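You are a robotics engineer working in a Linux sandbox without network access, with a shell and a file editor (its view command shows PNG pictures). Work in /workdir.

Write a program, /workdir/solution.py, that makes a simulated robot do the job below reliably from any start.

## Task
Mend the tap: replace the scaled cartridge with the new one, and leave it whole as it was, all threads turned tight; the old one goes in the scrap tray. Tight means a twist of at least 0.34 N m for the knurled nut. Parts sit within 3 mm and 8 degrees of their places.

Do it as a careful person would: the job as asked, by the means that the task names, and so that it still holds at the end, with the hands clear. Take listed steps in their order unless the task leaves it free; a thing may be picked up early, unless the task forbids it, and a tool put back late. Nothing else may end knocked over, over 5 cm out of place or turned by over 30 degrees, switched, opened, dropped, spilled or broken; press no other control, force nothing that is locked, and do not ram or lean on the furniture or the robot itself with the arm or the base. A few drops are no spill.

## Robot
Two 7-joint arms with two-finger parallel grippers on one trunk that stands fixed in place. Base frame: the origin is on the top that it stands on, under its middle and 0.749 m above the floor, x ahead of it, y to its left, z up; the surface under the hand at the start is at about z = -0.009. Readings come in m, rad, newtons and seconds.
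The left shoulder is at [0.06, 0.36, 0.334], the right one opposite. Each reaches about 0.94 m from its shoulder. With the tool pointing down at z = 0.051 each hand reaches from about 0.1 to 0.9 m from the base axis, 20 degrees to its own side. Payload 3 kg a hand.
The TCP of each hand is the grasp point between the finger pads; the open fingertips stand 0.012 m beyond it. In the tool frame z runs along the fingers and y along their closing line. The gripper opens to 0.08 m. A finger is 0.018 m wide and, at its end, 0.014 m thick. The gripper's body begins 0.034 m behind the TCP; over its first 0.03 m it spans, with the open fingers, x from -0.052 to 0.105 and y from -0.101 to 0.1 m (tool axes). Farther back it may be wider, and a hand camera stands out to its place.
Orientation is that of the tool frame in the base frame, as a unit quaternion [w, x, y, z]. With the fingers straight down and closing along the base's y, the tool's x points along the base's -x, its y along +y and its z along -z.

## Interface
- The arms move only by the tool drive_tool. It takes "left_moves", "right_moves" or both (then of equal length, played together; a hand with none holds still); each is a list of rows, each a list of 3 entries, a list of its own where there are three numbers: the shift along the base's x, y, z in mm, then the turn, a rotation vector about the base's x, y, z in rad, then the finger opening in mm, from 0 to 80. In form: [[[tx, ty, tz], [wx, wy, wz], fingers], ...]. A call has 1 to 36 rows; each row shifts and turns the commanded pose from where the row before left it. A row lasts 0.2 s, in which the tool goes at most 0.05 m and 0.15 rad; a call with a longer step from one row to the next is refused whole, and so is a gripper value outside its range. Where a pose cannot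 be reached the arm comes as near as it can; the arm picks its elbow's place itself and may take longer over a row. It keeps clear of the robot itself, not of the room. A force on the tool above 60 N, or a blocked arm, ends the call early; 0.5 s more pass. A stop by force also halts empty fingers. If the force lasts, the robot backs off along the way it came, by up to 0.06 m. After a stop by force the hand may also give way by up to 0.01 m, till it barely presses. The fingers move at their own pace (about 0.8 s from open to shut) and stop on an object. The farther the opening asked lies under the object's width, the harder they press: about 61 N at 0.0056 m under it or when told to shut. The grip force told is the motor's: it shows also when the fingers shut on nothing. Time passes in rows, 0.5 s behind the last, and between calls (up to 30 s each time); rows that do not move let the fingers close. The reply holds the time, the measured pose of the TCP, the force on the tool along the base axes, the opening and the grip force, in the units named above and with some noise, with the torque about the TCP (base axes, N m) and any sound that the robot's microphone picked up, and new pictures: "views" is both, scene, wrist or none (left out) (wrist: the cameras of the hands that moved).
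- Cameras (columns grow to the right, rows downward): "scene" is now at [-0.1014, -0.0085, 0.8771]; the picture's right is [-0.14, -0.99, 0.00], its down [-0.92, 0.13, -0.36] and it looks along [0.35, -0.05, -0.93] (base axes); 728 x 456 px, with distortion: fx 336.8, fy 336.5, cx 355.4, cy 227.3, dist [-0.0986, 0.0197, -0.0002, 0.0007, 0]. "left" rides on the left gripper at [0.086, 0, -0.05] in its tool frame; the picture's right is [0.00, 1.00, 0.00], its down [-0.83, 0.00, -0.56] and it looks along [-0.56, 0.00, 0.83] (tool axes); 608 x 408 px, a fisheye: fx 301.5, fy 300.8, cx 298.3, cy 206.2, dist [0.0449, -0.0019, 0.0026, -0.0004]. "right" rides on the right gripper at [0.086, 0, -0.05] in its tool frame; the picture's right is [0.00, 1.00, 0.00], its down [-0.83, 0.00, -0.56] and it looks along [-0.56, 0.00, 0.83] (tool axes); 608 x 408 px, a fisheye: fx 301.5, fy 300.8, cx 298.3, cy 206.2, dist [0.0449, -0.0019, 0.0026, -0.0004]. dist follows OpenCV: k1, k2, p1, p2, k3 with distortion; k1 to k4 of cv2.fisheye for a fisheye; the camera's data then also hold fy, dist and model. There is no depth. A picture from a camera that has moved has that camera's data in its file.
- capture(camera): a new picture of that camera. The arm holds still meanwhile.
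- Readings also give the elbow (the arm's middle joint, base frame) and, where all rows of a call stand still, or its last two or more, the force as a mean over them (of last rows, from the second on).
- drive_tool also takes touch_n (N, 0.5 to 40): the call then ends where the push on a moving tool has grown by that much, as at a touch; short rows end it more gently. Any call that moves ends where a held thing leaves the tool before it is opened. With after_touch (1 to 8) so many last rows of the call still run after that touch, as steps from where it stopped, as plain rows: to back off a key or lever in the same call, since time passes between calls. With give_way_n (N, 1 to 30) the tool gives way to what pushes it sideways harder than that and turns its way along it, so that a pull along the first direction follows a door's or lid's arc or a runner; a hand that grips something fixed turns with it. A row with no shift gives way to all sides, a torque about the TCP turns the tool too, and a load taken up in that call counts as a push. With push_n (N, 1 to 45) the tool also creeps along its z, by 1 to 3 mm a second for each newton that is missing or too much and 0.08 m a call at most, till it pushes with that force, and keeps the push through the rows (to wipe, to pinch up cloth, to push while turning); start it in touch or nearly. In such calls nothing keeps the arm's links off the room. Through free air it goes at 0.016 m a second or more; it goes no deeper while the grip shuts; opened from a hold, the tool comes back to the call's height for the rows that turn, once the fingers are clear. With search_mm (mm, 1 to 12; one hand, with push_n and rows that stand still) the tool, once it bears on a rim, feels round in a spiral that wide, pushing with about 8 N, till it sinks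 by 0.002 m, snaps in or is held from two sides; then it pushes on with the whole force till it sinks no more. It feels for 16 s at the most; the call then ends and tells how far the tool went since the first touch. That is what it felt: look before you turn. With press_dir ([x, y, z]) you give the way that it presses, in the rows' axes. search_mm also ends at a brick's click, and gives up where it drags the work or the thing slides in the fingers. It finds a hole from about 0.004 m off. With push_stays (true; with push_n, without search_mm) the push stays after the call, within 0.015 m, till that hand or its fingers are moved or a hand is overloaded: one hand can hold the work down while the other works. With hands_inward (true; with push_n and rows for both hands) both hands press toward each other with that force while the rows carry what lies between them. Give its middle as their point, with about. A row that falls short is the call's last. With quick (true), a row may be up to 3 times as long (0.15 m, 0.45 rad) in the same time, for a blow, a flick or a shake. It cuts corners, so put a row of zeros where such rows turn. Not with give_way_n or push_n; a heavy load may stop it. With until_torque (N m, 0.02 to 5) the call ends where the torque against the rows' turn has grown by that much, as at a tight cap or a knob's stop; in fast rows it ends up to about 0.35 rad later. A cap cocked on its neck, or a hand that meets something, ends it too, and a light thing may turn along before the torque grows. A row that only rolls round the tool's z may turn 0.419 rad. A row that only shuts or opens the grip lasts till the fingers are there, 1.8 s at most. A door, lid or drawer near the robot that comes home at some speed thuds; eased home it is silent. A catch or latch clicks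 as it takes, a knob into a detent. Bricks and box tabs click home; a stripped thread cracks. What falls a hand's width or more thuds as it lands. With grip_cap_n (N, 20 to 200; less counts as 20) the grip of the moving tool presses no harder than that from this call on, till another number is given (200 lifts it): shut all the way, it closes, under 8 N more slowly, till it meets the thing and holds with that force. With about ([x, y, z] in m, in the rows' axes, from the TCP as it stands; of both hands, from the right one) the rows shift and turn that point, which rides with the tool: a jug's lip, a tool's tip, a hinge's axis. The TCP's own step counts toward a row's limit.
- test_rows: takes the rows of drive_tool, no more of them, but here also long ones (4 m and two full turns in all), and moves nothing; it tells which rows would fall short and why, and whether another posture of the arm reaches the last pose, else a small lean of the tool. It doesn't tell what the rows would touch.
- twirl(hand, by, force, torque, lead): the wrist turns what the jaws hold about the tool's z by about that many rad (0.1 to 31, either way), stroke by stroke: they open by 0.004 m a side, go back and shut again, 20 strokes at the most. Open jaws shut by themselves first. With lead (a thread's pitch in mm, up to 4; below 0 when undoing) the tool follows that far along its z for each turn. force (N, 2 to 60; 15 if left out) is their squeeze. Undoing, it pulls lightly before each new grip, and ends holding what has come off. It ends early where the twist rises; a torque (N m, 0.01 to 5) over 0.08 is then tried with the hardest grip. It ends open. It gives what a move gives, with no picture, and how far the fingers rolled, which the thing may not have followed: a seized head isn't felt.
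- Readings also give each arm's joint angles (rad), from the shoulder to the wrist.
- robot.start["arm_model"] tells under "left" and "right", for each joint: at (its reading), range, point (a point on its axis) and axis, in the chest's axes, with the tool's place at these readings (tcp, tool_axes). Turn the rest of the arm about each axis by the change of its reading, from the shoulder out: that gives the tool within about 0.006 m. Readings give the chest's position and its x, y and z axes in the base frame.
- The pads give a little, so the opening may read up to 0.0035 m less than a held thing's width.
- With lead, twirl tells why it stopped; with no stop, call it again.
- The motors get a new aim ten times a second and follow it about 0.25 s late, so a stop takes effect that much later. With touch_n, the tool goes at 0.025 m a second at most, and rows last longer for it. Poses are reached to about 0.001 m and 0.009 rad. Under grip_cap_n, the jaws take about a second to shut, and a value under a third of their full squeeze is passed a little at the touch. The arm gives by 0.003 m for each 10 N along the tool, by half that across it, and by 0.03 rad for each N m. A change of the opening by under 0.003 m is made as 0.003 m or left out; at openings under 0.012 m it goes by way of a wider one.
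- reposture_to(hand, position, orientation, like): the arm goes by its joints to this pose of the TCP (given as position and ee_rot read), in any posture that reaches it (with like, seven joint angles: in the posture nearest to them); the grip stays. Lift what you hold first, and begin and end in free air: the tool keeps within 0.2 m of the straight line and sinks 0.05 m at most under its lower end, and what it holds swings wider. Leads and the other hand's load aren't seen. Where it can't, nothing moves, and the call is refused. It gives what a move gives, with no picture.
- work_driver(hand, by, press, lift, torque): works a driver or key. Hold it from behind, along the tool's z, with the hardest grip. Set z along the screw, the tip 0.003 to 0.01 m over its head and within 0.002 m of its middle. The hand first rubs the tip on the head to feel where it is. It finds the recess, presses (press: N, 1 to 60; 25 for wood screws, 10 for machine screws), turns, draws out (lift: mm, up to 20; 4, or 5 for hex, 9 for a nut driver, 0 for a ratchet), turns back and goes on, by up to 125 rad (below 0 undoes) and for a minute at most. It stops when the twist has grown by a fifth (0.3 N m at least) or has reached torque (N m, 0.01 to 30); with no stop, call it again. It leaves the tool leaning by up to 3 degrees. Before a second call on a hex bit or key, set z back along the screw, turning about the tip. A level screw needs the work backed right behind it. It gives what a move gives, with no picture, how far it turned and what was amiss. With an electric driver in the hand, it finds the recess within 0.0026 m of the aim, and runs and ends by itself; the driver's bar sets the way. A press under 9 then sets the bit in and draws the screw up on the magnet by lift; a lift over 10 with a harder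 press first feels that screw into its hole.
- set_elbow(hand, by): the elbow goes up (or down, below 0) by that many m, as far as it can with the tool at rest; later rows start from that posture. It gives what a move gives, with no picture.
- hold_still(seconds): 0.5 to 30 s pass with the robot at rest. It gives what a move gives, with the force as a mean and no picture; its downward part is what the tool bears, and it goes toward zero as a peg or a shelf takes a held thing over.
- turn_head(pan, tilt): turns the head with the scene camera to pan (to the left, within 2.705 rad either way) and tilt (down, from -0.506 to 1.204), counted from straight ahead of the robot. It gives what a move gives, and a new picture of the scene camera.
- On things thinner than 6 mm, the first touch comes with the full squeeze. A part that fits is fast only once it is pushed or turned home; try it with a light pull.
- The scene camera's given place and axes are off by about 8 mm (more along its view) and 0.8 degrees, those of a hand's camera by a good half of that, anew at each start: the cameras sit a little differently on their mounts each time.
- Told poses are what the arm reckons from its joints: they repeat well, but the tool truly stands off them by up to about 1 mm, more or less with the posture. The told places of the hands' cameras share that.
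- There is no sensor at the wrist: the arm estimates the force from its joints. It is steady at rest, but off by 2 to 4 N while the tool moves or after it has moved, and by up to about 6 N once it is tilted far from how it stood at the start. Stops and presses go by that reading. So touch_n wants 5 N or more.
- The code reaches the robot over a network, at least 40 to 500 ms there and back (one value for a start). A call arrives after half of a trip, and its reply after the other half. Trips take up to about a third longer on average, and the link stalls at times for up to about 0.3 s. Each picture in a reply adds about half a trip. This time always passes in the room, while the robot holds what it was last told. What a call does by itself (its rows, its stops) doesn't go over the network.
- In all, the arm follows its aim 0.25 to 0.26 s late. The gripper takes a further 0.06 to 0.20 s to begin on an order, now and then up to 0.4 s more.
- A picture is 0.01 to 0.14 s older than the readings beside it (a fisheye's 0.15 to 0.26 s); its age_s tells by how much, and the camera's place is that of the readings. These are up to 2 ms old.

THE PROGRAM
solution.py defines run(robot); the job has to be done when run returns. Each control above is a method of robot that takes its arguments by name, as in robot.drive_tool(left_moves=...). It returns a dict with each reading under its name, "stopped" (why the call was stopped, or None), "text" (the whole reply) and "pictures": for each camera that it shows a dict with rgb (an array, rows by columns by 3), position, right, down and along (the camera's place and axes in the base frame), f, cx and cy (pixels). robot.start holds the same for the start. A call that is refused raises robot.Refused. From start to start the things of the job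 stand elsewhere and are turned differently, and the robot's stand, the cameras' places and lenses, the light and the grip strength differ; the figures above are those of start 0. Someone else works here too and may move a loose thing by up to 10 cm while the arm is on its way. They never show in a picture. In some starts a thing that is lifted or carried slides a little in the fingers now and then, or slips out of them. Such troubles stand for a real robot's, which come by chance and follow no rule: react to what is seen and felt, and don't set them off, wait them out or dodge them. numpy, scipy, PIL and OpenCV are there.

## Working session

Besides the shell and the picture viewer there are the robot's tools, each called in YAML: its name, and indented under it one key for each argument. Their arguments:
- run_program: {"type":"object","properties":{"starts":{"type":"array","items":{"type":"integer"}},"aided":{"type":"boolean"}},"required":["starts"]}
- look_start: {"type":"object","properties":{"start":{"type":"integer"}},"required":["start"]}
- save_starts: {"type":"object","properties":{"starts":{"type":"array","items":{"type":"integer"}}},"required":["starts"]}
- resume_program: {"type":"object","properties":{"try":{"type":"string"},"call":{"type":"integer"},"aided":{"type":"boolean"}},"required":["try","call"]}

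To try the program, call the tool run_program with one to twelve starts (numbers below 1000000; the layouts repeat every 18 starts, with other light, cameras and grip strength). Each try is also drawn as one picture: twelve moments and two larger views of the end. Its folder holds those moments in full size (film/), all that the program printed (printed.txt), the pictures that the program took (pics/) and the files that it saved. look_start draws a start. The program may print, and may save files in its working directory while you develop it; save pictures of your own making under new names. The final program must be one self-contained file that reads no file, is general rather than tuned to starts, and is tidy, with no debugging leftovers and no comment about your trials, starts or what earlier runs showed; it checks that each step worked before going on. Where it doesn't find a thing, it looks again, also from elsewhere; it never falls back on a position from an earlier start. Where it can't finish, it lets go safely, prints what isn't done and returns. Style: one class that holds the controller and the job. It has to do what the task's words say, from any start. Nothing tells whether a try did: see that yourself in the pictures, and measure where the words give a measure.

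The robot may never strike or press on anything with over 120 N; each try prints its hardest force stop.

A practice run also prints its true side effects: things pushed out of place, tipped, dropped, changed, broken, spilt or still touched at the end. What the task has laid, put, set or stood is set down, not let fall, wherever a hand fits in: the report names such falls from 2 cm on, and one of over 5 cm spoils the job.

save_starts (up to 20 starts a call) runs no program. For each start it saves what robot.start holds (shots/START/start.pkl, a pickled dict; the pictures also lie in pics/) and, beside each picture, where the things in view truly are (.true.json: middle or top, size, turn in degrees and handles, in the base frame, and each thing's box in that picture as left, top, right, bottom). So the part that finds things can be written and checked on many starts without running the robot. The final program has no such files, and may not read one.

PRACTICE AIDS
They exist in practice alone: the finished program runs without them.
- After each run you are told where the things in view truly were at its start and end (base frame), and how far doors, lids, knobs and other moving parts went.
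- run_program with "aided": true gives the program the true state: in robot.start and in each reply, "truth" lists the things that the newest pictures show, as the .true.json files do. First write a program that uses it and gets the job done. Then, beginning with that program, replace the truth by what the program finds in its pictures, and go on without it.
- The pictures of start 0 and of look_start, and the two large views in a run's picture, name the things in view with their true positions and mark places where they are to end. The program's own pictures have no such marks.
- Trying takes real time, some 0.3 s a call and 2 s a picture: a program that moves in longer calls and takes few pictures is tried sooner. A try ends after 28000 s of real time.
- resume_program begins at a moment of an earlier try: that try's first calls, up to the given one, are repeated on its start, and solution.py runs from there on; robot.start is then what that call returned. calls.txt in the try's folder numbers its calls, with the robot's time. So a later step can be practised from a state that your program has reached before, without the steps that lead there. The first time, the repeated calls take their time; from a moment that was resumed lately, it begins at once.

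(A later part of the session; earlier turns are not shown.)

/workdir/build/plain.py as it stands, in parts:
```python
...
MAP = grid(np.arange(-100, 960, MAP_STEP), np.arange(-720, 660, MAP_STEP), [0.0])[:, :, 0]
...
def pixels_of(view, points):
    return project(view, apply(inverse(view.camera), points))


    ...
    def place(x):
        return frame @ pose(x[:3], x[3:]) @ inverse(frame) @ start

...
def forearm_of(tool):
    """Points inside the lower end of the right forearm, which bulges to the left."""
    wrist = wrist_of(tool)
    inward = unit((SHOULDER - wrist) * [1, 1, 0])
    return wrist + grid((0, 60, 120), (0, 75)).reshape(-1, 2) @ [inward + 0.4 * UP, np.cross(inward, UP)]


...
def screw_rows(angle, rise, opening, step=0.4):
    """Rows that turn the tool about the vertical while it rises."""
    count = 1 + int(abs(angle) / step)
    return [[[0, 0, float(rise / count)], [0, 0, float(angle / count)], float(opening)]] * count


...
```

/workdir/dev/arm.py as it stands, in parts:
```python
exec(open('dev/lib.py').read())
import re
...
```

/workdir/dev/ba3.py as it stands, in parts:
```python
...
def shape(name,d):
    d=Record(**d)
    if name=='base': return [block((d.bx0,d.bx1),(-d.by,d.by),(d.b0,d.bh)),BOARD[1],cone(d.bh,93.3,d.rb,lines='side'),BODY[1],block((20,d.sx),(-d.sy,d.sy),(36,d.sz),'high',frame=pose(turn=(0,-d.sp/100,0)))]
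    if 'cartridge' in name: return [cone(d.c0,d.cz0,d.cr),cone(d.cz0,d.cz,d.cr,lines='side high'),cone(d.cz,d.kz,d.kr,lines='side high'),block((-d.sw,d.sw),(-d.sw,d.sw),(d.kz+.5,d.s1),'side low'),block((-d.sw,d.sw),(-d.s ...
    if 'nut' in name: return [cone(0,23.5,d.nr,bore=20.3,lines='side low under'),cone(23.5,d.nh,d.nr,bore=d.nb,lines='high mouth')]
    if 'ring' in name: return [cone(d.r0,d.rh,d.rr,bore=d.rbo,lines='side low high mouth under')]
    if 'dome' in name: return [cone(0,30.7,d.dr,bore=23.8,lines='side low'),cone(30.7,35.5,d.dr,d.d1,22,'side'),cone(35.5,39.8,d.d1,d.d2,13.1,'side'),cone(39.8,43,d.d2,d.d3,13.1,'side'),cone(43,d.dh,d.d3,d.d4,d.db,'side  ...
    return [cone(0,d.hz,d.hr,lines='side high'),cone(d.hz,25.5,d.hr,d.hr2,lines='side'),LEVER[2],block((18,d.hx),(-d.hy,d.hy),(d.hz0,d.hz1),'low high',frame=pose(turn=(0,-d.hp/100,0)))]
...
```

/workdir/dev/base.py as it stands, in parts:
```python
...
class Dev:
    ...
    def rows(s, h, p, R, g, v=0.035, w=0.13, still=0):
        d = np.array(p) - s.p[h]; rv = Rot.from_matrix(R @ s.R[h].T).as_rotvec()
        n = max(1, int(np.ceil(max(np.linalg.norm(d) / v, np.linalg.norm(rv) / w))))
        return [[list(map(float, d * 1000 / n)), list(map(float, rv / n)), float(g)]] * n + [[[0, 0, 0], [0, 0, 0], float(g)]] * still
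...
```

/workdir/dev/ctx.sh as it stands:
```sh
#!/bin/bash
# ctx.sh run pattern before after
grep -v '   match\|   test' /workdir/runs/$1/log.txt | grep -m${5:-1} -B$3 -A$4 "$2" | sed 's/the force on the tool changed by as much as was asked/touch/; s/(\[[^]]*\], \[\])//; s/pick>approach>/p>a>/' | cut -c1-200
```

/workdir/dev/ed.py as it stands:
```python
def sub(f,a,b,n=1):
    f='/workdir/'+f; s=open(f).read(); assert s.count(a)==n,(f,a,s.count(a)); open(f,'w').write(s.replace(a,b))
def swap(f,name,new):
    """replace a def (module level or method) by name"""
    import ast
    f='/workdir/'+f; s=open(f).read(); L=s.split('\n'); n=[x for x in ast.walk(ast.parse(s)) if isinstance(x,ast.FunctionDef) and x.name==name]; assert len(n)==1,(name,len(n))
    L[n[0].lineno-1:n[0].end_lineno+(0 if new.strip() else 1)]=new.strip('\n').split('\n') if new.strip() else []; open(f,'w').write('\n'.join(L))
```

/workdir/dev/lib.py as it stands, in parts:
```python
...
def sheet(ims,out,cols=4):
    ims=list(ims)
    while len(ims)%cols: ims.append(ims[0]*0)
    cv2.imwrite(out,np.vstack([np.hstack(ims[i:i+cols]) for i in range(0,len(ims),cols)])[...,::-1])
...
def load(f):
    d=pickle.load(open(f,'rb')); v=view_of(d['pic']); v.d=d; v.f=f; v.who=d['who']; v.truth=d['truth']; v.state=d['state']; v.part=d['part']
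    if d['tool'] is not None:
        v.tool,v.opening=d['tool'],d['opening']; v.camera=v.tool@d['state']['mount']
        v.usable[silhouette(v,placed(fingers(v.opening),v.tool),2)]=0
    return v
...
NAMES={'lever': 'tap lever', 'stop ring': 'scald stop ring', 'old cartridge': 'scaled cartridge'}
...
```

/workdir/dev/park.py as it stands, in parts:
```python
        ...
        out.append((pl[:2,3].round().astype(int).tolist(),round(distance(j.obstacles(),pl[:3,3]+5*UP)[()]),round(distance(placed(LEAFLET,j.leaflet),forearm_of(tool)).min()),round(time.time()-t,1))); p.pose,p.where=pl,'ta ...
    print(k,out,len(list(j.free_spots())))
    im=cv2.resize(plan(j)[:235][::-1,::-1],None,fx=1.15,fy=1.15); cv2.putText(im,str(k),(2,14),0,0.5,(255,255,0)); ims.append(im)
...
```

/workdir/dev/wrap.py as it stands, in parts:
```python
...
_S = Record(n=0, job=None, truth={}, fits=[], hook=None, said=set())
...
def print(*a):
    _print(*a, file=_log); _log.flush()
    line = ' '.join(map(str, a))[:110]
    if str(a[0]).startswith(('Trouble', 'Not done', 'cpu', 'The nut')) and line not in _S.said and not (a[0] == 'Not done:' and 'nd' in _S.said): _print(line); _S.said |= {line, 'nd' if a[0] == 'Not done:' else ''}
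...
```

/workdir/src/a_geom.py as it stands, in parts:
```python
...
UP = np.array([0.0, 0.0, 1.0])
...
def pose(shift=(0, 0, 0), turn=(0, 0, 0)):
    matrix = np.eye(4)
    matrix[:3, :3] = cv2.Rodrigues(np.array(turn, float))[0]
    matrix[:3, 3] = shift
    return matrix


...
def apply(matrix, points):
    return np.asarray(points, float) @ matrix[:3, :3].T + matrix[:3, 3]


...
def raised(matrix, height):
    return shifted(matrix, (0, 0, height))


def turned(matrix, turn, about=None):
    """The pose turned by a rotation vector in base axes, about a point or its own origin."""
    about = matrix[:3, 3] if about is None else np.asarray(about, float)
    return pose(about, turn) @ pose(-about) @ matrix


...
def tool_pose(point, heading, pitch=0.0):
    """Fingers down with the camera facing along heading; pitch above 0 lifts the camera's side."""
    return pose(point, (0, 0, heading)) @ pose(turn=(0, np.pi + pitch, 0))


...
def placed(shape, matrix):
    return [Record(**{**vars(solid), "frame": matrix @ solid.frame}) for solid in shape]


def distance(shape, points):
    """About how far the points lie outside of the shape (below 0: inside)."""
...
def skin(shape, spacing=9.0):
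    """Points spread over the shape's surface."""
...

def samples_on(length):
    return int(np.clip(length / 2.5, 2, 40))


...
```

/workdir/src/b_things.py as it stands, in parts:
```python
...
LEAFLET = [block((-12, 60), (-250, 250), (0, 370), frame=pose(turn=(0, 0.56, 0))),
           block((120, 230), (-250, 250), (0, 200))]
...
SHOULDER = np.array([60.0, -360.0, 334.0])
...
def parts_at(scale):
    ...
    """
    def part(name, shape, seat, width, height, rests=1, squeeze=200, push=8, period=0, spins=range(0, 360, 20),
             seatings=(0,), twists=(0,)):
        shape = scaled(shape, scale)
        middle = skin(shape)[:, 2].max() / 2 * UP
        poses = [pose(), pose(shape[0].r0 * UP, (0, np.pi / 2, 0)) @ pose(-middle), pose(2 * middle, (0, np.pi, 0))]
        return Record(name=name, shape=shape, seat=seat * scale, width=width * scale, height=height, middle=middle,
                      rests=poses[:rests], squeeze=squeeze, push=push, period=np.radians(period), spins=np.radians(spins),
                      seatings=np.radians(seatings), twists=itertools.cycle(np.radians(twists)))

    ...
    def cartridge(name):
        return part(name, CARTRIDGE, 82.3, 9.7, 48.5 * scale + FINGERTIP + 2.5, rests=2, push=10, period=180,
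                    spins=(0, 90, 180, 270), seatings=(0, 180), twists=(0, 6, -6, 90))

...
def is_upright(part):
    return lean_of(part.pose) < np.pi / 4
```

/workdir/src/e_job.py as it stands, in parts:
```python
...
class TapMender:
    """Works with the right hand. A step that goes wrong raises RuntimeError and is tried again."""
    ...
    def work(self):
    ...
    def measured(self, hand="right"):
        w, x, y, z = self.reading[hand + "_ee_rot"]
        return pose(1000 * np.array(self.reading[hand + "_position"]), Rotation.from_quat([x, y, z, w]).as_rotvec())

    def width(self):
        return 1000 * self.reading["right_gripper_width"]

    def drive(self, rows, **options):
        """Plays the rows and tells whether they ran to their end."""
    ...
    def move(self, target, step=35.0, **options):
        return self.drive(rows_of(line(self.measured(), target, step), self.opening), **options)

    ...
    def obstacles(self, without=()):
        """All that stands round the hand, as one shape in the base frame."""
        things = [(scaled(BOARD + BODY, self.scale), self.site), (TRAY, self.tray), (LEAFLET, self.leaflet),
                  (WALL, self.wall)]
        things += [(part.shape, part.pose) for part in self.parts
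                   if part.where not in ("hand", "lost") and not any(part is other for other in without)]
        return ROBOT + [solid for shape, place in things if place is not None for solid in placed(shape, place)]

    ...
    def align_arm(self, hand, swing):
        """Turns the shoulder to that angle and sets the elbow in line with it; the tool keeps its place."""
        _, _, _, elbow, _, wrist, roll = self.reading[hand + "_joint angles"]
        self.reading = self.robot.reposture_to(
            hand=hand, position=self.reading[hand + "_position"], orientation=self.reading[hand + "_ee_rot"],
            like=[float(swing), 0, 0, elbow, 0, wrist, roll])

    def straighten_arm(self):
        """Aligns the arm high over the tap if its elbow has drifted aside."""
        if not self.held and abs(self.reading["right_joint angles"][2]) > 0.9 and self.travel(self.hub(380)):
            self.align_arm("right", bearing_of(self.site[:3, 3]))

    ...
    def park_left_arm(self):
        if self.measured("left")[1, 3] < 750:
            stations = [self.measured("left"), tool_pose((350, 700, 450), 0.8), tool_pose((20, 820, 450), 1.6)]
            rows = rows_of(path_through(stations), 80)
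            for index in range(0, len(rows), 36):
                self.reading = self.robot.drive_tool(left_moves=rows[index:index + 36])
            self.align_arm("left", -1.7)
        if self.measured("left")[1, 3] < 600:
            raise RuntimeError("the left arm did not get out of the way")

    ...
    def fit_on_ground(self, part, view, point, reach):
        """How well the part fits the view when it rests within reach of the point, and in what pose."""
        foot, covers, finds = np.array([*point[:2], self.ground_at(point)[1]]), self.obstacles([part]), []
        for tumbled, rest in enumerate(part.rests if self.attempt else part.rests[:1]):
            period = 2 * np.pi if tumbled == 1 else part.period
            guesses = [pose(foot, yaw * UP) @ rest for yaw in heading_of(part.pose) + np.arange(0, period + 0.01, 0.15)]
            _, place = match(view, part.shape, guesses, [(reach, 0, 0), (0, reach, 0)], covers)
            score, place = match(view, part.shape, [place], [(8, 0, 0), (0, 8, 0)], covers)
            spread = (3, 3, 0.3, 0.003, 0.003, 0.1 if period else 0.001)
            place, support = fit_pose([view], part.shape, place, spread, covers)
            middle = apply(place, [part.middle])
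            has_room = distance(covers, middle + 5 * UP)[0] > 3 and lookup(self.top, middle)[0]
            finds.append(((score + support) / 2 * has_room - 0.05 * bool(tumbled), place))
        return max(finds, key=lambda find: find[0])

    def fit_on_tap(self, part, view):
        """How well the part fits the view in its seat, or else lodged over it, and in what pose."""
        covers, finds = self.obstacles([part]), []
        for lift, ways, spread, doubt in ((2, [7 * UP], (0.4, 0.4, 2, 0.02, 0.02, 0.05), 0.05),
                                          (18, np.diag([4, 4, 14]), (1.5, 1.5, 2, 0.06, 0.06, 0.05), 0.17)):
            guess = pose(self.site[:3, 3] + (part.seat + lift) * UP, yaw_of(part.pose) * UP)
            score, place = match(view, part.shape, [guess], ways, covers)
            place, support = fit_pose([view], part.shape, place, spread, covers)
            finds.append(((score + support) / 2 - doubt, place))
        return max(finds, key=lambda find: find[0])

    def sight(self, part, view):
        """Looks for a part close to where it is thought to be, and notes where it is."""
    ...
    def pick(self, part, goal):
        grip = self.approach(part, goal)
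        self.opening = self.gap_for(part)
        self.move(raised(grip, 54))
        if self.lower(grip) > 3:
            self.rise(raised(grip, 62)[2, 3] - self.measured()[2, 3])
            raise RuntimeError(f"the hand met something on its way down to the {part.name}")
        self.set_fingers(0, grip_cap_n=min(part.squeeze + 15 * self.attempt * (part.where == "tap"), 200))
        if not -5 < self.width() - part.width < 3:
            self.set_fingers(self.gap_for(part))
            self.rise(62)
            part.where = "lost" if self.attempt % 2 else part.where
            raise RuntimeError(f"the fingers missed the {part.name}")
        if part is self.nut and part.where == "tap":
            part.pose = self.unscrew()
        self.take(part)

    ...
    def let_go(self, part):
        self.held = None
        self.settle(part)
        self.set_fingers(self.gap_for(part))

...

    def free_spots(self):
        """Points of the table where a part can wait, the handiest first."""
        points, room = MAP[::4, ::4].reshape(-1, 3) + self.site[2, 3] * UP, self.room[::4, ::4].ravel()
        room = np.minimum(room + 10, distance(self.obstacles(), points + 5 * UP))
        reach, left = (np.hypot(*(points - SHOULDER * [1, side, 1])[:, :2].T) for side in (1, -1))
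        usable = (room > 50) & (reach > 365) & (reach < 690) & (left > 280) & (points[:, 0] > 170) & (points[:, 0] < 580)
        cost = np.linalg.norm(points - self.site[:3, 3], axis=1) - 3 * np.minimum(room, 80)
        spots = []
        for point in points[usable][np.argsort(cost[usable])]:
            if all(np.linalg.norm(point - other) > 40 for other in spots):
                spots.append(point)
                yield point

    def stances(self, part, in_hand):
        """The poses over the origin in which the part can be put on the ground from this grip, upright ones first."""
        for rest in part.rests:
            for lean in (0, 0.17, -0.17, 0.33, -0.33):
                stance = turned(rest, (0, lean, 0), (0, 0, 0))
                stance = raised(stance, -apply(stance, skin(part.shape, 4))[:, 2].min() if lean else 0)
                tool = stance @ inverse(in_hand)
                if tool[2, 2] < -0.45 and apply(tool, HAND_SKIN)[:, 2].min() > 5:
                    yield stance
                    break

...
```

```bash
cd /workdir && cp -r src /tmp/src_035 && cat > /tmp/e.py <<'EOF'
exec(open('dev/ed.py').read())
E='src/e_job.py'
sub(E,'''            stations = [self.measured("left"), tool_pose((350, 700, 450), 0.8), tool_pose((20, 820, 450), 1.6)]
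''','''            stations = [self.measured("left"), tool_pose((350, 700, 450), 0.8), tool_pose((20, 820, 450), 1.6),
                        tool_pose((-280, 770, 450), 2.2)]
''')
sub(E,'self.align_arm("left", -1.7)','self.align_arm("left", -2.3)')
sub(E,'["right_joint angles"][2]) > 0.9','["right_joint angles"][2]) > 0.6')
swap(E,'free_spots','''
    def free_spots(self):
        """Points of the table where a part can wait; those near the tap with room for the arm come first."""
        points, room = MAP[::4, ::4].reshape(-1, 3) + self.site[2, 3] * UP, self.room[::4, ::4].ravel()
        room = np.minimum(room + 10, distance(self.obstacles(), points + 5 * UP))
        reach, left = (np.hypot(*(points - SHOULDER * [1, side, 1])[:, :2].T) for side in (1, -1))
        usable = (room > 50) & (reach > 365) & (reach < 690) & (left > 280) & (points[:, 0] > 170) & (points[:, 0] < 580)
        points, room, spots = points[usable], room[usable], []
        forearms = np.reshape([forearm_of(tool_pose(point + 20 * UP, 0)) for point in points], (-1, 6, 3))
        leeway = distance(placed(LEAFLET, self.leaflet), forearms).min(1)
        cost = np.linalg.norm(points - self.site[:3, 3], axis=1) - 4 * np.minimum(room, 85) - 3 * np.minimum(leeway, 190)
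        for point in points[np.argsort(cost)]:
            if all(np.linalg.norm(point - other) > 40 for other in spots):
                spots.append(point)
                yield point
''')
sub(E,'period = 2 * np.pi if tumbled == 1 else part.period','period = 2 * np.pi if abs(rest[2, 2]) < 0.9 else part.period')
sub(E,'if not -5 < self.width() - part.width < 3:','if not -5 < self.width() - part.width < (3 if is_upright(part) else 6):')
B='src/b_things.py'
sub(B,'rests=1, squeeze','leans=(), squeeze')
sub(B,'''        poses = [pose(), pose(shape[0].r0 * UP, (0, np.pi / 2, 0)) @ pose(-middle), pose(2 * middle, (0, np.pi, 0))]
''','''        rests = [pose()] + [grounded(shape, pose(turn=(0, lean, 0)) @ pose(-middle)) for lean in np.radians(leans)]
''')
sub(B,'rests=poses[:rests]','rests=rests')
sub(B,'rests=2, push=10','leans=(90, 103), push=10')
sub(B,'rests=3','leans=(90, 180)',2)
sub('src/a_geom.py','''def samples_on(length):''','''def grounded(shape, matrix):
    """The pose raised or lowered till the shape rests on the plane z = 0."""
    return raised(matrix, -apply(matrix, skin(shape, 4))[:, 2].min())


def samples_on(length):''')
sub(E,'''                stance = turned(rest, (0, lean, 0), (0, 0, 0))
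                stance = raised(stance, -apply(stance, skin(part.shape, 4))[:, 2].min() if lean else 0)
''','''                stance = grounded(part.shape, pose(turn=(0, lean, 0)) @ rest) if lean else rest
''')
EOF
python3 /tmp/e.py; python3 dev/park.py go; dev/ctx.sh 035_start32 "missed the stop ring" 9 14; grep -h "pick>set_fingers" runs/035*/log.txt | awk '$NF ~ /w3[0-9]/' | head -0; for r in runs/035*; do grep -h "CAL" $r/log.txt | tail -1 | sed 's/.*site//' | tr '\n' ' '; grep -m2 "fit v.* stop ring" $r/log.txt | tail -1| cut -c1-120 | tr '\n' ' ';  grep "pick>set_fingers" $r/log.txt | sed -n 3p | awk '{print $5,$NF}'; done
```

```text
0 [([428, -368], 122, 184, 0.1), ([428, -256], 91, 139, 0.1), ([540, -400], 95, 193, 0.1), ([412, -480], 92, 265, 0.1)] 13
1 [([316, 224], 84, 288, 0.1), ([364, -80], 93, 299, 0.1), ([412, 32], 75, 236, 0.1), ([412, 208], 68, 222, 0.1)] 40
2 [([380, -176], 74, 251, 0.2), ([348, -96], 63, 264, 0.1), ([428, -320], 94, 234, 0.1), ([428, -432], 94, 253, 0.1)] 13
3 [([332, 272], 82, 194, 0.1), ([396, -208], 93, 157, 0.3), ([428, -368], 137, 191, 0.3), ([524, -416], 90, 196, 0.3)] 23
4 [([428, 48], 87, 258, 0.1), ([332, 272], 65, 245, 0.1), ([332, -32], 75, 358, 0.1), ([396, 144], 69, 247, 0.1)] 35
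5 [([332, 224], 66, 199, 0.1), ([396, -80], 63, 248, 0.1), ([412, -208], 83, 258, 0.1), ([428, -320], 95, 268, 0.1)] 14
6 [([300, 208], 94, 232, 0.1), ([332, 272], 51, 209, 0.1), ([428, -368], 93, 204, 0.1), ([412, -480], 97, 229, 0.1)] 12
7 [([348, -112], 90, 254, 0.1), ([316, 208], 64, 231, 0.1), ([396, -176], 52, 227, 0.1), ([428, -352], 93, 226, 0.1)] 18
8 [([268, 160], 88, 307, 0.1), ([396, 128], 88, 223, 0.1), ([348, 240], 91, 270, 0.1), ([396, 48], 53, 202, 0.1)] 25
9 [([396, -208], 96, 180, 0.4), ([428, -336], 85, 203, 0.4), ([540, -384], 96, 188, 0.4), ([428, -448], 86, 263, 0.4)] 16
10 [([396, -96], 112, 287, 0.1), ([332, 272], 85, 214, 0.1), ([364, 176], 55, 198, 0.1), ([428, -16], 53, 238, 0.1)] 28
11 [([300, -64], 86, 245, 0.1), ([428, -176], 86, 203, 0.2), ([428, -288], 86, 235, 0.2), ([540, -304], 96, 191, 0.2)] 19
12 [([316, 192], 95, 199, 0.1), ([364, 128], 52, 183, 0.1), ([332, 272], 60, 202, 0.1), ([412, -256], 74, 257, 0.1)] 21
13 [([268, 160], 85, 263, 0.1), ([348, 240], 92, 226, 0.1), ([428, -288], 85, 141, 0.2), ([364, 144], 63, 199, 0.1)] 27
14 [([316, 224], 84, 322, 0.1), ([428, 32], 72, 223, 0.1), ([396, -80], 72, 216, 0.1), ([396, 224], 57, 273, 0.1)] 23
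15 [([316, 224], 93, 217, 0.1), ([396, 240], 53, 170, 0.1), ([364, -576], 239, 185, 0.1), ([428, -400], 82, 113, 0.1)] 15
16 [([332, 112], 83, 303, 0.1), ([412, 32], 91, 244, 0.1), ([412, -80], 68, 212, 0.1), ([444, 144], 89, 238, 0.1)] 34
17 [([284, 112], 86, 254, 0.1), ([172, 96], 61, 345, 0.1), ([316, 224], 95, 220, 0.1), ([348, 160], 54, 208, 0.1)] 39
   fit v18 stop ring 0.69 [270.9, 77.0, 134.2, -100.3, 0.7] ('TRUE', [0.271, 0.076, 0.139], 0.135, -100.0, 0)
   fit v18 stop ring 0.72 [270.9, 77.2, 134.2, -100.3, 0.9] ('TRUE', [0.271, 0.076, 0.139], 0.135, -100.0, 0)
 131.9 pick>move [271.3, 76.4, 201.0] h99.7 l0.2 F[-0.1, 0.9, 0.5] Tz0.04 w62.2 
 136.1 pick>lower>move [270.8, 76.7, 147.3] h99.5 l0.2 F[-0.7, 1.0, 0.3] Tz0.15 w62.2 
 138.0 pick>set_fingers [270.9, 76.8, 147.3] h100.0 l0.1 F[-1.1, 0.9, 1.3] Tz0.19 w51.4 
   grip force 16.9
 138.8 pick>look [270.9, 76.8, 147.3] h100.0 l0.1 F[-1.2, 1.0, 1.1] Tz0.19 w51.4 
 140.0 pick>set_fingers [270.9, 76.8, 147.3] h100.0 l0.1 F[-1.1, 0.8, 1.2] Tz0.11 w60.7 
 141.8 pick>rise>move [271.0, 76.6, 208.4] h100.0 l0.1 F[-0.3, 0.0, 0.1] Tz-0.08 w60.7 
Trouble: the fingers missed the stop ring
 144.0 p>a>go_above>travel [270.9, 76.5, 209.7] h139.6 l0.3 F[-0.4, 1.4, 0.2] Tz-0.11 w60.7 
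 144.9 p>a>look [270.8, 76.5, 209.6] h139.4 l0.3 F[-0.4, 1.5, 0.2] Tz-0.11 w60.7 
   fit v20 stop ring 0.73 [270.6, 76.8, 134.9, -100.3, 0.6] ('TRUE', [0.271, 0.076, 0.139], 0.135, -100.0, 0)
   fit v20 stop ring 0.75 [270.3, 77.0, 134.6, -100.3, 0.9] ('TRUE', [0.271, 0.076, 0.139], 0.135, -100.0, 0)
 146.1 pick>move [271.8, 76.2, 202.1] h139.8 l0.3 F[-0.5, 0.5, -0.4] Tz0.18 w60.7 
 150.3 pick>lower>move [271.5, 76.9, 148.2] h139.8 l0.3 F[-0.6, 0.1, 1.2] Tz0.20 w60.7 
 152.2 pick>set_fingers [271.6, 76.8, 148.2] h139.8 l0.3 F[-0.5, -0.2, 1.1] Tz0.18 w35.5 
   grip force 32.8
 153.0 pick>look [271.6, 76.8, 148.2] h139.8 l0.3 F[-0.5, -0.1, 1.1] Tz0.19 w35.5 
 154.8 pick>take>rise>move [271.1, 76.6, 164.5] h139.8 l0.3 F[-1.1, -0.1, -0.1] Tz-0.18 w35.5 
 156.2 lift_clear>rise>move [270.7, 76.2, 206.3] h139.8 l0.3 F[-0.3, -0.8, -0.2] Tz-0.26 w35.5 
 160.1 set_down>carry_over>travel [381.2, -78.9, 73.5] h-160.1 l0.8 F[0.6, 0.2, -0.1] Tz-0.06 w35.5 
 160.9 set_down>carry_over>look [380.9, -78.9, 73.7] h-160.1 l0.9 F[0.4, 0.3, -0.3] Tz-0.02 w35.5 
   fit v22 stop ring 0.43 [380.5, -79.5, 59.7, -40.2, 0.3] ('TRUE', [0.38, -0.08, 0.065], 0.06, -40.0, 1)
 [268.58  82.93  -9.44 -99.7 ] scale 1.0018 support 0.66    fit v19 stop ring 0.75 [268.6, 82.9, 113.3, -99.7, 2.1] ('TRUE', [0.269, 0.082, 0.118], 0.113, -99.0, 0) 126.1] w33.1
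 [230.62  63.15  -6.   -81.54] scale 1.0922 support 0.66    fit v18 stop ring 0.68 [231.1, 62.4, 129.2, -81.5, 0.9] ('TRUE', [0.231, 0.063, 0.133], 0.128, -82.0, 0) 140.7] w35.3
 [ 268.35  114.78   -1.23 -104.65] scale 1.0179 support 0.70    fit v18 stop ring 0.75 [267.9, 114.8, 123.3, -104.7, 1.5] ('TRUE', [0.269, 0.115, 0.128], 0.123, -105.0, 0) 135.7] w33.7
 [248.9  150.16  -8.46 -81.48] scale 1.0183 support 0.66    fit v18 stop ring 0.68 [249.3, 149.3, 117.8, -81.5, 1.2] ('TRUE', [0.25, 0.151, 0.121], 0.117, -82.0, 0) 128.9] w32.9
 [253.5   94.15  -4.04 -87.52] scale 1.0497 support 0.67    fit v18 stop ring 0.74 [253.3, 92.8, 127.1, -87.5, 0.9] ('TRUE', [0.253, 0.093, 0.13], 0.125, -88.0, 0) 138.3] w33.8
 [243.61  47.99  -1.5  -84.39] scale 0.9928 support 0.67    fit v18 stop ring 0.73 [243.8, 46.3, 122.3, -84.4, 1.4] ('TRUE', [0.244, 0.048, 0.125], 0.12, -85.0, 0) 133.4] w32.1
 [254.91  78.39 -10.35 -92.06] scale 1.0449 support 0.67    fit v18 stop ring 0.77 [255.1, 78.3, 118.3, -92.1, 1.2] ('TRUE', [0.255, 0.078, 0.122], 0.118, -92.0, 0) 131.9] w34.5
 [ 244.89    7.67   -3.4  -104.69] scale 1.0523 support 0.66    fit v18 stop ring 0.68 [244.9, 7.6, 125.6, -104.7, 1.3] ('TRUE', [0.245, 0.008, 0.13], 0.125, -105.0, 0) 138.1] w34.8
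 [230.73 119.87  -2.79 -86.35] scale 1.0094 support 0.72    fit v18 stop ring 0.68 [231.0, 118.6, 122.6, -86.3, 0.6] ('TRUE', [0.23, 0.12, 0.125], 0.121, -86.0, 0) 135.7] w32.6
 [251.4   12.29  -6.25 -94.05] scale 1.0294 support 0.65    fit v18 stop ring 0.73 [251.1, 10.8, 122.3, -94.0, 2.2] ('TRUE', [0.251, 0.012, 0.125], 0.121, -94.0, 0) 134.7] w32.9
 [ 271.15   76.62   -0.27 -100.29] scale 1.1087 support 0.64    fit v18 stop ring 0.72 [270.9, 77.2, 134.2, -100.3, 0.9] ('TRUE', [0.271, 0.076, 0.139], 0.135, -100.0, 0) 147.3] w51.4
 [236.55 -32.02  -1.04 -99.01] scale 1.0209 support 0.66    fit v18 stop ring 0.73 [236.6, -31.8, 124.0, -99.0, 1.5] ('TRUE', [0.236, -0.033, 0.128], 0.124, -99.0, 0) 136.7] w33.7
```

```bash
cd /workdir && cat > /tmp/e.py <<'EOF'
exec(open('dev/ed.py').read())
E='src/e_job.py'
sub(E,'''            finds.append(((score + support) / 2 - doubt, place))
        return max(finds, key=lambda find: find[0])

    def sight''','''            finds.append(((score + support) / 2 - doubt, raised(place, max(guess[2, 3] - lift - place[2, 3], 0))))
        return max(finds, key=lambda find: find[0])

    def sight''')
EOF
python3 /tmp/e.py
cat > dev/drop.py <<'EOF'

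# ---- practice hook: lets parts fall on their way, to exercise the recovery
DROP = {('old cartridge', 0): 1, ('new cartridge', 1): 1, ('knurled nut', 1): 1, ('stop ring', 1): 1, ('dome cover', 1): 1, ('lever', 1): 1}
def hook(j):
    rng = np.random.default_rng(int(1e4 * j.reading['pictures']['scene']['f']) % 10**6); done = set(); drive = TapMender.drive
    def drive2(s, rows, **o):
        who = [x.name for x in _tb.extract_stack()]
        key = s.held and (s.held.name, int('insert' in who))
        if s.held and who[-3:-1] == ['carry_over', 'travel'] and key not in done:
            done.add(key)
            if rng.random() < DROP.get(key, 0):
                k = int(rng.integers(0, min(len(rows), 33))); w = s.width() + 14
                print('DROP', key, k, 'of', len(rows))
                s.reading = s.robot.drive_tool(right_moves=rows[:k] + [[a, b, w] for a, b, _ in (rows + screw_rows(0, 0, 0) * 3)[k:k + 3]])
                return drive(s, screw_rows(0, 0, 0))
        return drive(s, rows, **o)
    TapMender.drive = drive2
    manage = TapMender.manage
    def manage2(s, name, step):
        ok = manage(s, name, step)
        if not ok:
            print('Trouble! FAILED', name)
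            if s.held: s.let_go(s.held)
            s.move(raised(s.measured(), 300 - s.measured()[2, 3]))
        return True
    j.work()
_S.hook = hook
EOF
./mk dev/drop.py
```

```text
1434 build/plain.py
```

run_program:
  starts: [0,1,2,3,4,5,6,7,8,9,10,11]
  aided: true

```text
start 0: the program ran to its end; ended at 564 s after 255 calls; force stops 0; side effects: mt old was dropped, not set down; picture: runs/036_start0/film.png
truly, at the start (base frame, m): new cartridge middle [0.149, 0.172, 0.029], turned -23.0 degrees; tap lever middle [0.199, 0.005, 0.146], turned -85.0 degrees; dome cover middle [0.195, 0.039, 0.106], turned -85.0 degrees; scrap top [0.284, -0.26, -0.005], turned -102.0 degrees; mixer tap leaflet middle [0.381, 0.116, 0.132], turned -81.0 degrees
truly, at the end (base frame, m): new cartridge middle [0.149, 0.172, 0.029], turned -23.0 degrees; scald stop ring middle [0.54, -0.4, -0.005], turned -160.0 degrees; tap lever middle [0.396, -0.379, 0.008], turned -161.0 degrees; knurled nut middle [0.412, -0.48, 0.004], turned -178.0 degrees; dome cover middle [0.429, -0.256, 0.013], turned -140.0 degrees; scaled cartridge middle [0.268, -0.064, 0.008], turned -84.0 degrees; scrap top [0.284, -0.26, -0.005], turned -102.0 degrees; mixer tap leaflet middle [0.381, 0.116, 0.132], turned -81.0 degrees; scrap tray middle [0.284, -0.26, 0.005], turned -102.0 degrees
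Trouble* 296 set_down>carry_over>travel heard: thud
Trouble: the old cartridge slipped out of the fingers
Trouble: the hand can't get at the old cartridge
Trouble: the fingers missed the old cartridge
Not done: put the old cartridge in the scrap tray
cpu 166 s, pictures 60

start 1: the program ran to its end; ended at 429 s after 190 calls; force stops 0; side effects: mt old was dropped, not set down; picture: runs/036_start1/film.png
truly, at the start (base frame, m): new cartridge middle [0.193, 0.189, 0.029], turned 167.0 degrees; tap lever middle [0.263, 0.049, 0.147], turned -99.0 degrees; dome cover middle [0.269, 0.082, 0.106], turned -99.0 degrees; scrap top [0.203, -0.19, -0.005], turned -98.0 degrees; mixer tap leaflet middle [0.597, 0.141, 0.121], turned -86.0 degrees
truly, at the end (base frame, m): new cartridge middle [0.193, 0.189, 0.029], turned 167.0 degrees; scald stop ring middle [0.412, 0.031, -0.005], turned -160.0 degrees; tap lever middle [0.341, 0.203, 0.008], turned -40.0 degrees; knurled nut middle [0.427, 0.112, 0.004], turned -157.0 degrees; dome cover middle [0.363, -0.081, 0.013], turned -100.0 degrees; scaled cartridge middle [0.271, -0.142, 0.008], turned 17.0 degrees; scrap top [0.202, -0.19, -0.005], turned -97.0 degrees; scrap tray middle [0.202, -0.19, 0.004], turned -97.0 degrees
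Trouble* 313 set_down>carry_over>travel heard: thud
Trouble: the old cartridge slipped out of the fingers
Trouble: the hand can't get at the old cartridge
Not done: put the old cartridge in the scrap tray
cpu 104 s, pictures 41

start 2: the program ran to its end; ended at 1971 s after 773 calls; force stops 0; side effects: none; picture: runs/036_start2/film.png
truly, at the start (base frame, m): new cartridge middle [0.249, 0.232, 0.036], turned 142.0 degrees; tap lever middle [0.236, 0.026, 0.165], turned -82.0 degrees; dome cover middle [0.231, 0.063, 0.12], turned -82.0 degrees; scrap top [0.221, -0.162, -0.002], turned -111.0 degrees; mixer tap leaflet middle [0.507, 0.044, 0.135], turned -73.0 degrees; scrap tray middle [0.221, -0.162, 0.008], turned -111.0 degrees
truly, at the end (base frame, m): new cartridge middle [0.249, 0.232, 0.036], turned 142.0 degrees; scald stop ring middle [0.428, -0.303, -0.001], turned -140.0 degrees; tap lever middle [0.361, -0.206, 0.013], turned -120.0 degrees; knurled nut middle [0.428, -0.417, 0.009], turned 44.0 degrees; dome cover middle [0.348, -0.096, 0.019], turned -80.0 degrees; scaled cartridge middle [0.234, 0.054, 0.143], turned -56.0 degrees; scrap top [0.221, -0.162, -0.002], turned -111.0 degrees; mixer tap leaflet middle [0.507, 0.044, 0.135], turned -73.0 degrees
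Trouble: the old cartridge slipped out of the fingers
Trouble: the hand can't get at the old cartridge
Trouble: the old cartridge is not to be seen
Not done: put the old cartridge in the scrap tray
cpu 506 s, pictures 233

start 3: the program ran to its end; ended at 495 s after 252 calls; force stops 0; side effects: mt old was dropped, not set down; picture: runs/036_start3/film.png
truly, at the start (base frame, m): new cartridge middle [0.172, 0.089, 0.038], turned -75.0 degrees; tap lever middle [0.26, 0.081, 0.158], turned -105.0 degrees; dome cover middle [0.269, 0.115, 0.116], turned -105.0 degrees; scrap top [0.159, -0.18, 0.002], turned -127.0 degrees; mixer tap leaflet middle [0.492, 0.125, 0.14], turned -107.0 degrees
truly, at the end (base frame, m): new cartridge middle [0.064, -0.018, 0.015], turned -54.0 degrees; scald stop ring middle [0.427, -0.369, 0.003], turned 172.0 degrees; tap lever middle [0.349, 0.242, 0.016], turned -61.0 degrees; knurled nut middle [0.526, -0.42, 0.012], turned -176.0 degrees; dome cover middle [0.397, -0.208, 0.021], turned -141.0 degrees; scaled cartridge middle [0.152, -0.176, 0.042], turned 40.0 degrees; scrap top [0.16, -0.18, 0.002], turned -127.0 degrees; scrap tray middle [0.16, -0.18, 0.012], turned -127.0 degrees; mixer tap leaflet middle [0.492, 0.125, 0.14], turned -107.0 degrees
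Trouble* 307 set_down>carry_over>travel heard: thud
Trouble: the old cartridge slipped out of the fingers
Trouble* 421 insert>carry_over>travel heard: thud, thud
Trouble: the new cartridge slipped out of the fingers
Trouble: the hand can't get at the new cartridge
Not done: put the new cartridge in
cpu 89 s, pictures 54

start 4: the program ran to its end; ended at 2059 s after 1086 calls; force stops 0; side effects: mt old was dropped, not set down; picture: runs/036_start4/film.png
truly, at the start (base frame, m): new cartridge middle [0.085, 0.171, 0.032], turned 148.0 degrees; tap lever middle [0.255, 0.117, 0.151], turned -82.0 degrees; dome cover middle [0.25, 0.151, 0.11], turned -82.0 degrees; scrap top [0.17, -0.088, -0.004], turned -115.0 degrees; mixer tap leaflet middle [0.545, 0.267, 0.126], turned -64.0 degrees
truly, at the end (base frame, m): new cartridge middle [0.081, 0.166, 0.032], turned 147.0 degrees; scald stop ring middle [0.332, -0.032, -0.003], turned -100.0 degrees; tap lever middle [0.421, 0.014, 0.01], turned -100.0 degrees; knurled nut middle [0.412, 0.144, 0.006], turned 86.0 degrees; dome cover middle [0.331, 0.272, 0.015], turned -101.0 degrees; scaled cartridge middle [0.115, 0.265, 0.009], turned 113.0 degrees; scrap top [0.17, -0.088, -0.004], turned -115.0 degrees
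Trouble: the knurled nut slipped out of the fingers
Trouble: the old cartridge slipped out of the fingers
Trouble: the old cartridge is not where it seemed to be
Trouble: the old cartridge is not to be seen
Not done: put the old cartridge in the scrap tray
cpu 504 s, pictures 298

start 5: the program ran to its end; ended at 901 s after 400 calls; force stops 0; side effects: none; picture: runs/036_start5/film.png
truly, at the start (base frame, m): new cartridge middle [0.242, 0.225, 0.038], turned -68.0 degrees; tap lever middle [0.255, 0.058, 0.16], turned -88.0 degrees; dome cover middle [0.253, 0.093, 0.118], turned -88.0 degrees; scrap top [0.265, -0.113, 0.001], turned -92.0 degrees; mixer tap leaflet middle [0.547, -0.026, 0.126], turned -74.0 degrees; scrap tray middle [0.265, -0.113, 0.011], turned -92.0 degrees
truly, at the end (base frame, m): new cartridge middle [0.242, 0.225, 0.038], turned -68.0 degrees; scald stop ring middle [0.396, -0.208, 0.002], turned -120.0 degrees; tap lever middle [0.368, 0.241, 0.015], turned -1.0 degrees; knurled nut middle [0.38, -0.128, 0.011], turned -58.0 degrees; dome cover middle [0.381, -0.049, 0.021], turned -141.0 degrees; scaled cartridge middle [0.243, 0.112, 0.129], turned -112.0 degrees; scrap top [0.265, -0.113, 0.001], turned -92.0 degrees; mixer tap leaflet middle [0.547, -0.026, 0.126], turned -74.0 degrees
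Trouble: the lever slipped out of the fingers
Trouble: the knurled nut slipped out of the fingers
Trouble: the old cartridge slipped out of the fingers
Trouble: the hand can't get at the old cartridge
Trouble: the old cartridge is not to be seen
Not done: put the old cartridge in the scrap tray
cpu 251 s, pictures 104

start 6: the program ran to its end; ended at 878 s after 392 calls; force stops 0; side effects: none; picture: runs/036_start6/film.png
truly, at the start (base frame, m): new cartridge middle [0.105, 0.221, 0.037], turned -12.0 degrees; tap lever middle [0.247, 0.014, 0.153], turned -85.0 degrees; dome cover middle [0.244, 0.048, 0.113], turned -85.0 degrees; scrap top [0.359, -0.157, 0.003], turned -101.0 degrees; mixer tap leaflet middle [0.531, -0.01, 0.138], turned -84.0 degrees; scrap tray middle [0.359, -0.157, 0.013], turned -101.0 degrees
truly, at the end (base frame, m): new cartridge middle [0.377, -0.143, 0.02], turned 140.0 degrees; scald stop ring middle [0.386, 0.129, 0.003], turned -8.0 degrees; tap lever middle [0.305, 0.175, 0.016], turned -80.0 degrees; knurled nut middle [0.244, 0.048, 0.107], turned 153.0 degrees; dome cover middle [0.331, 0.272, 0.021], turned -80.0 degrees; scaled cartridge middle [0.244, 0.048, 0.119], turned -86.0 degrees; scrap top [0.359, -0.156, 0.003], turned -101.0 degrees; mixer tap leaflet middle [0.531, -0.01, 0.138], turned -84.0 degrees
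Trouble* 333 set_down>carry_over>travel heard: thud
Trouble: the old cartridge slipped out of the fingers
Trouble: the new cartridge needs another grip
Trouble: the new cartridge slipped out of the fingers
Trouble: the knurled nut slipped out of the fingers
The nut bears 1.04 N m
Trouble* 823 insert>carry_over>travel heard: thud
Trouble: the stop ring slipped out of the fingers
Trouble: the hand can't get at the stop ring
Not done: put the stop ring on
cpu 81 s, pictures 70

start 7: the program ran to its end; ended at 533 s after 223 calls; force stops 0; side effects: mt old was dropped, not set down; picture: runs/036_start7/film.png
truly, at the start (base frame, m): new cartridge middle [0.324, 0.289, 0.03], turned -94.0 degrees; tap lever middle [0.254, 0.043, 0.153], turned -92.0 degrees; dome cover middle [0.255, 0.078, 0.111], turned -92.0 degrees; scrap top [0.167, -0.11, -0.006], turned -122.0 degrees; mixer tap leaflet middle [0.529, 0.001, 0.124], turned -82.0 degrees
truly, at the end (base frame, m): new cartridge middle [0.324, 0.289, 0.03], turned -94.0 degrees; scald stop ring middle [0.396, -0.177, -0.005], turned 159.0 degrees; tap lever middle [0.342, -0.147, 0.008], turned -100.0 degrees; knurled nut middle [0.43, -0.337, 0.004], turned 45.0 degrees; dome cover middle [0.301, 0.208, 0.014], turned -81.0 degrees; scaled cartridge middle [0.177, -0.152, 0.019], turned 140.0 degrees; scrap top [0.17, -0.112, -0.006], turned -123.0 degrees; scrap tray middle [0.17, -0.112, 0.003], turned -123.0 degrees; mixer tap leaflet middle [0.529, 0.001, 0.124], turned -82.0 degrees
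Trouble* 319 set_down>carry_over>travel heard: thud
Trouble: the old cartridge slipped out of the fingers
Trouble: the hand can't get at the old cartridge
Not done: put the old cartridge in the scrap tray
cpu 124 s, pictures 50

start 8: the program ran to its end; ended at 480 s after 195 calls; force stops 0; side effects: mt old was dropped, not set down; picture: runs/036_start8/film.png
truly, at the start (base frame, m): new cartridge middle [0.112, 0.085, 0.037], turned 61.0 degrees; tap lever middle [0.236, -0.027, 0.161], turned -105.0 degrees; dome cover middle [0.245, 0.008, 0.118], turned -105.0 degrees; scrap top [0.087, -0.159, 0.0], turned -76.0 degrees; mixer tap leaflet middle [0.495, -0.163, 0.122], turned -109.0 degrees
truly, at the end (base frame, m): new cartridge middle [0.112, 0.085, 0.037], turned 61.0 degrees; scald stop ring middle [0.348, 0.241, 0.001], turned -119.0 degrees; tap lever middle [0.285, 0.131, 0.015], turned -60.0 degrees; knurled nut middle [0.381, -0.032, 0.011], turned 123.0 degrees; dome cover middle [0.397, 0.128, 0.02], turned -121.0 degrees; scaled cartridge middle [0.128, 0.013, 0.014], turned -155.0 degrees; scrap top [0.087, -0.161, 0.0], turned -76.0 degrees; scrap tray middle [0.087, -0.161, 0.01], turned -76.0 degrees; mixer tap leaflet middle [0.495, -0.163, 0.122], turned -109.0 degrees
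Trouble* 330 set_down>carry_over>travel heard: thud
Trouble: the old cartridge slipped out of the fingers
Trouble: the hand can't get at the old cartridge
Not done: put the old cartridge in the scrap tray
cpu 121 s, pictures 42

start 9: the program ran to its end; ended at 731 s after 445 calls; force stops 0; side effects: mt old was dropped, not set down; picture: runs/036_start9/film.png
truly, at the start (base frame, m): new cartridge middle [0.27, 0.258, 0.035], turned 139.0 degrees; tap lever middle [0.253, 0.091, 0.155], turned -87.0 degrees; dome cover middle [0.252, 0.126, 0.114], turned -87.0 degrees; scrap top [0.233, -0.179, -0.001], turned -102.0 degrees; mixer tap leaflet middle [0.475, 0.131, 0.133], turned -94.0 degrees
truly, at the end (base frame, m): new cartridge middle [0.27, 0.258, 0.035], turned 139.0 degrees; scald stop ring middle [0.525, -0.4, 0.0], turned -160.0 degrees; tap lever middle [0.38, -0.238, 0.013], turned -119.0 degrees; knurled nut middle [0.428, -0.449, 0.009], turned -159.0 degrees; dome cover middle [0.427, -0.336, 0.019], turned -140.0 degrees; scaled cartridge middle [0.554, -0.15, 0.013], turned -62.0 degrees; scrap top [0.233, -0.179, -0.001], turned -102.0 degrees; scrap tray middle [0.233, -0.179, 0.009], turned -102.0 degrees; mixer tap leaflet middle [0.475, 0.131, 0.133], turned -94.0 degrees
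Trouble* 313 set_down>carry_over>travel heard: thud
Trouble: the old cartridge slipped out of the fingers
Trouble: the hand can't bring the old cartridge to the tray in this grip
Trouble: the old cartridge needs another grip
Trouble: something is in the way under the old cartridge
Trouble: things stand otherwise than thought where the old cartridge was to go
Trouble* 728 raw>set_down>carry_over>travel heard: thud
Not done: put the old cartridge in the scrap tray
cpu 176 s, pictures 59

start 10: the program ran to its end; ended at 1249 s after 628 calls; force stops 0; side effects: none; picture: runs/036_start10/film.png
truly, at the start (base frame, m): new cartridge middle [0.28, 0.182, 0.036], turned 8.0 degrees; tap lever middle [0.269, 0.036, 0.158], turned -80.0 degrees; dome cover middle [0.263, 0.071, 0.116], turned -80.0 degrees; scrap top [0.25, -0.212, 0.0], turned -51.0 degrees; mixer tap leaflet middle [0.616, -0.024, 0.132], turned -64.0 degrees
truly, at the end (base frame, m): new cartridge middle [0.28, 0.182, 0.036], turned 8.0 degrees; scald stop ring middle [0.364, 0.175, 0.0], turned 140.0 degrees; tap lever middle [0.403, -0.13, 0.014], turned -80.0 degrees; knurled nut middle [0.431, -0.018, 0.01], turned 85.0 degrees; dome cover middle [0.333, 0.271, 0.019], turned -80.0 degrees; scaled cartridge middle [0.265, 0.093, 0.128], turned -70.0 degrees; scrap top [0.25, -0.212, 0.0], turned -51.0 degrees
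Trouble: the old cartridge slipped out of the fingers
Trouble: the hand can't get at the old cartridge
Trouble: the fingers missed the old cartridge
Trouble: the old cartridge is not where it seemed to be
Not done: put the old cartridge in the scrap tray
cpu 310 s, pictures 161

start 11: the program ran to its end; ended at 453 s after 233 calls; force stops 0; side effects: none; picture: runs/036_start11/film.png
truly, at the start (base frame, m): new cartridge middle [0.318, 0.234, 0.036], turned 9.0 degrees; tap lever middle [0.232, 0.086, 0.155], turned -86.0 degrees; dome cover middle [0.23, 0.12, 0.114], turned -86.0 degrees; scrap top [0.209, -0.193, 0.001], turned -105.0 degrees; mixer tap leaflet middle [0.492, 0.173, 0.131], turned -86.0 degrees
truly, at the end (base frame, m): new cartridge middle [0.316, 0.081, 0.014], turned -26.0 degrees; scald stop ring middle [0.477, -0.256, 0.001], turned -100.0 degrees; tap lever middle [0.31, -0.097, 0.014], turned -100.0 degrees; knurled nut middle [0.428, -0.353, 0.011], turned -158.0 degrees; dome cover middle [0.396, -0.176, 0.02], turned -120.0 degrees; scaled cartridge middle [0.205, -0.167, 0.04], turned -60.0 degrees; scrap top [0.209, -0.193, 0.001], turned -105.0 degrees; mixer tap leaflet middle [0.493, 0.173, 0.131], turned -86.0 degrees
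Trouble* 284 set_down>carry_over>travel heard: thud
Trouble: the old cartridge slipped out of the fingers
Trouble* 360 insert>carry_over>travel heard: thud, thud
Trouble: the new cartridge slipped out of the fingers
Trouble: the hand can't get at the new cartridge
Not done: put the new cartridge in
cpu 108 s, pictures 51
```

```bash
cd /workdir
cat > dev/after.py <<'EOF'
# first views after each slip, with truth
exec(open('dev/lib.py').read())
import re
ims=[]
for run in sorted(glob.glob('runs/'+sys.argv[1]),key=lambda r:int(r.split('start')[1])):
    L=open(run+'/log.txt').read()
    for m in re.finditer(r'the ([a-z ]+) slipped out',L):
        ns=sorted(set(map(int,re.findall(r' v(\d+) ',L[m.end():]))))[:6]
        for n in ns:
            v=load(run+'/v%03d.pkl'%n); t=v.truth.get(NAMES.get(m[1],m[1]))
            if t:
                c=np.array(t['centre'])*1000; p=pixels_of(v,c[None])[0]; k=-1.6*np.linalg.norm(c-v.camera[:3,3])/200
                A=np.array([[k,0,160-k*p[0]],[0,k,160-k*p[1]]]); im=cv2.warpAffine(np.asarray(v.lens['rgb']),A,(320,320),flags=cv2.INTER_CUBIC)
                cv2.putText(im,f"{run[9:]} v{n} {m[1][:7]} t{t['tilt']} z{c[2]:.0f}",(2,12),0,0.45,(255,255,0),1,cv2.LINE_AA); ims.append(im); break
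sheet(ims,'/tmp/after.png',5)
EOF
python3 dev/after.py '036*'; grep -h DROP runs/036*/log.txt | tr '\n' ';'
```

```text
DROP ('old cartridge', 0) 7 of 16;DROP ('old cartridge', 0) 10 of 22;DROP ('old cartridge', 0) 3 of 14;DROP ('old cartridge', 0) 13 of 15;DROP ('new cartridge', 1) 8 of 19;DROP ('old cartridge', 0) 2 of 12;DROP ('old cartridge', 0) 20 of 24;DROP ('new cartridge', 1) 14 of 27;DROP ('old cartridge', 0) 4 of 14;DROP ('old cartridge', 0) 2 of 13;DROP ('old cartridge', 0) 8 of 14;DROP ('new cartridge', 1) 15 of 23;DROP ('knurled nut', 1) 1 of 21;DROP ('stop ring', 1) 15 of 19;DROP ('old cartridge', 0) 8 of 13;DROP ('old cartridge', 0) 24 of 26;DROP ('old cartridge', 0) 7 of 15;
```

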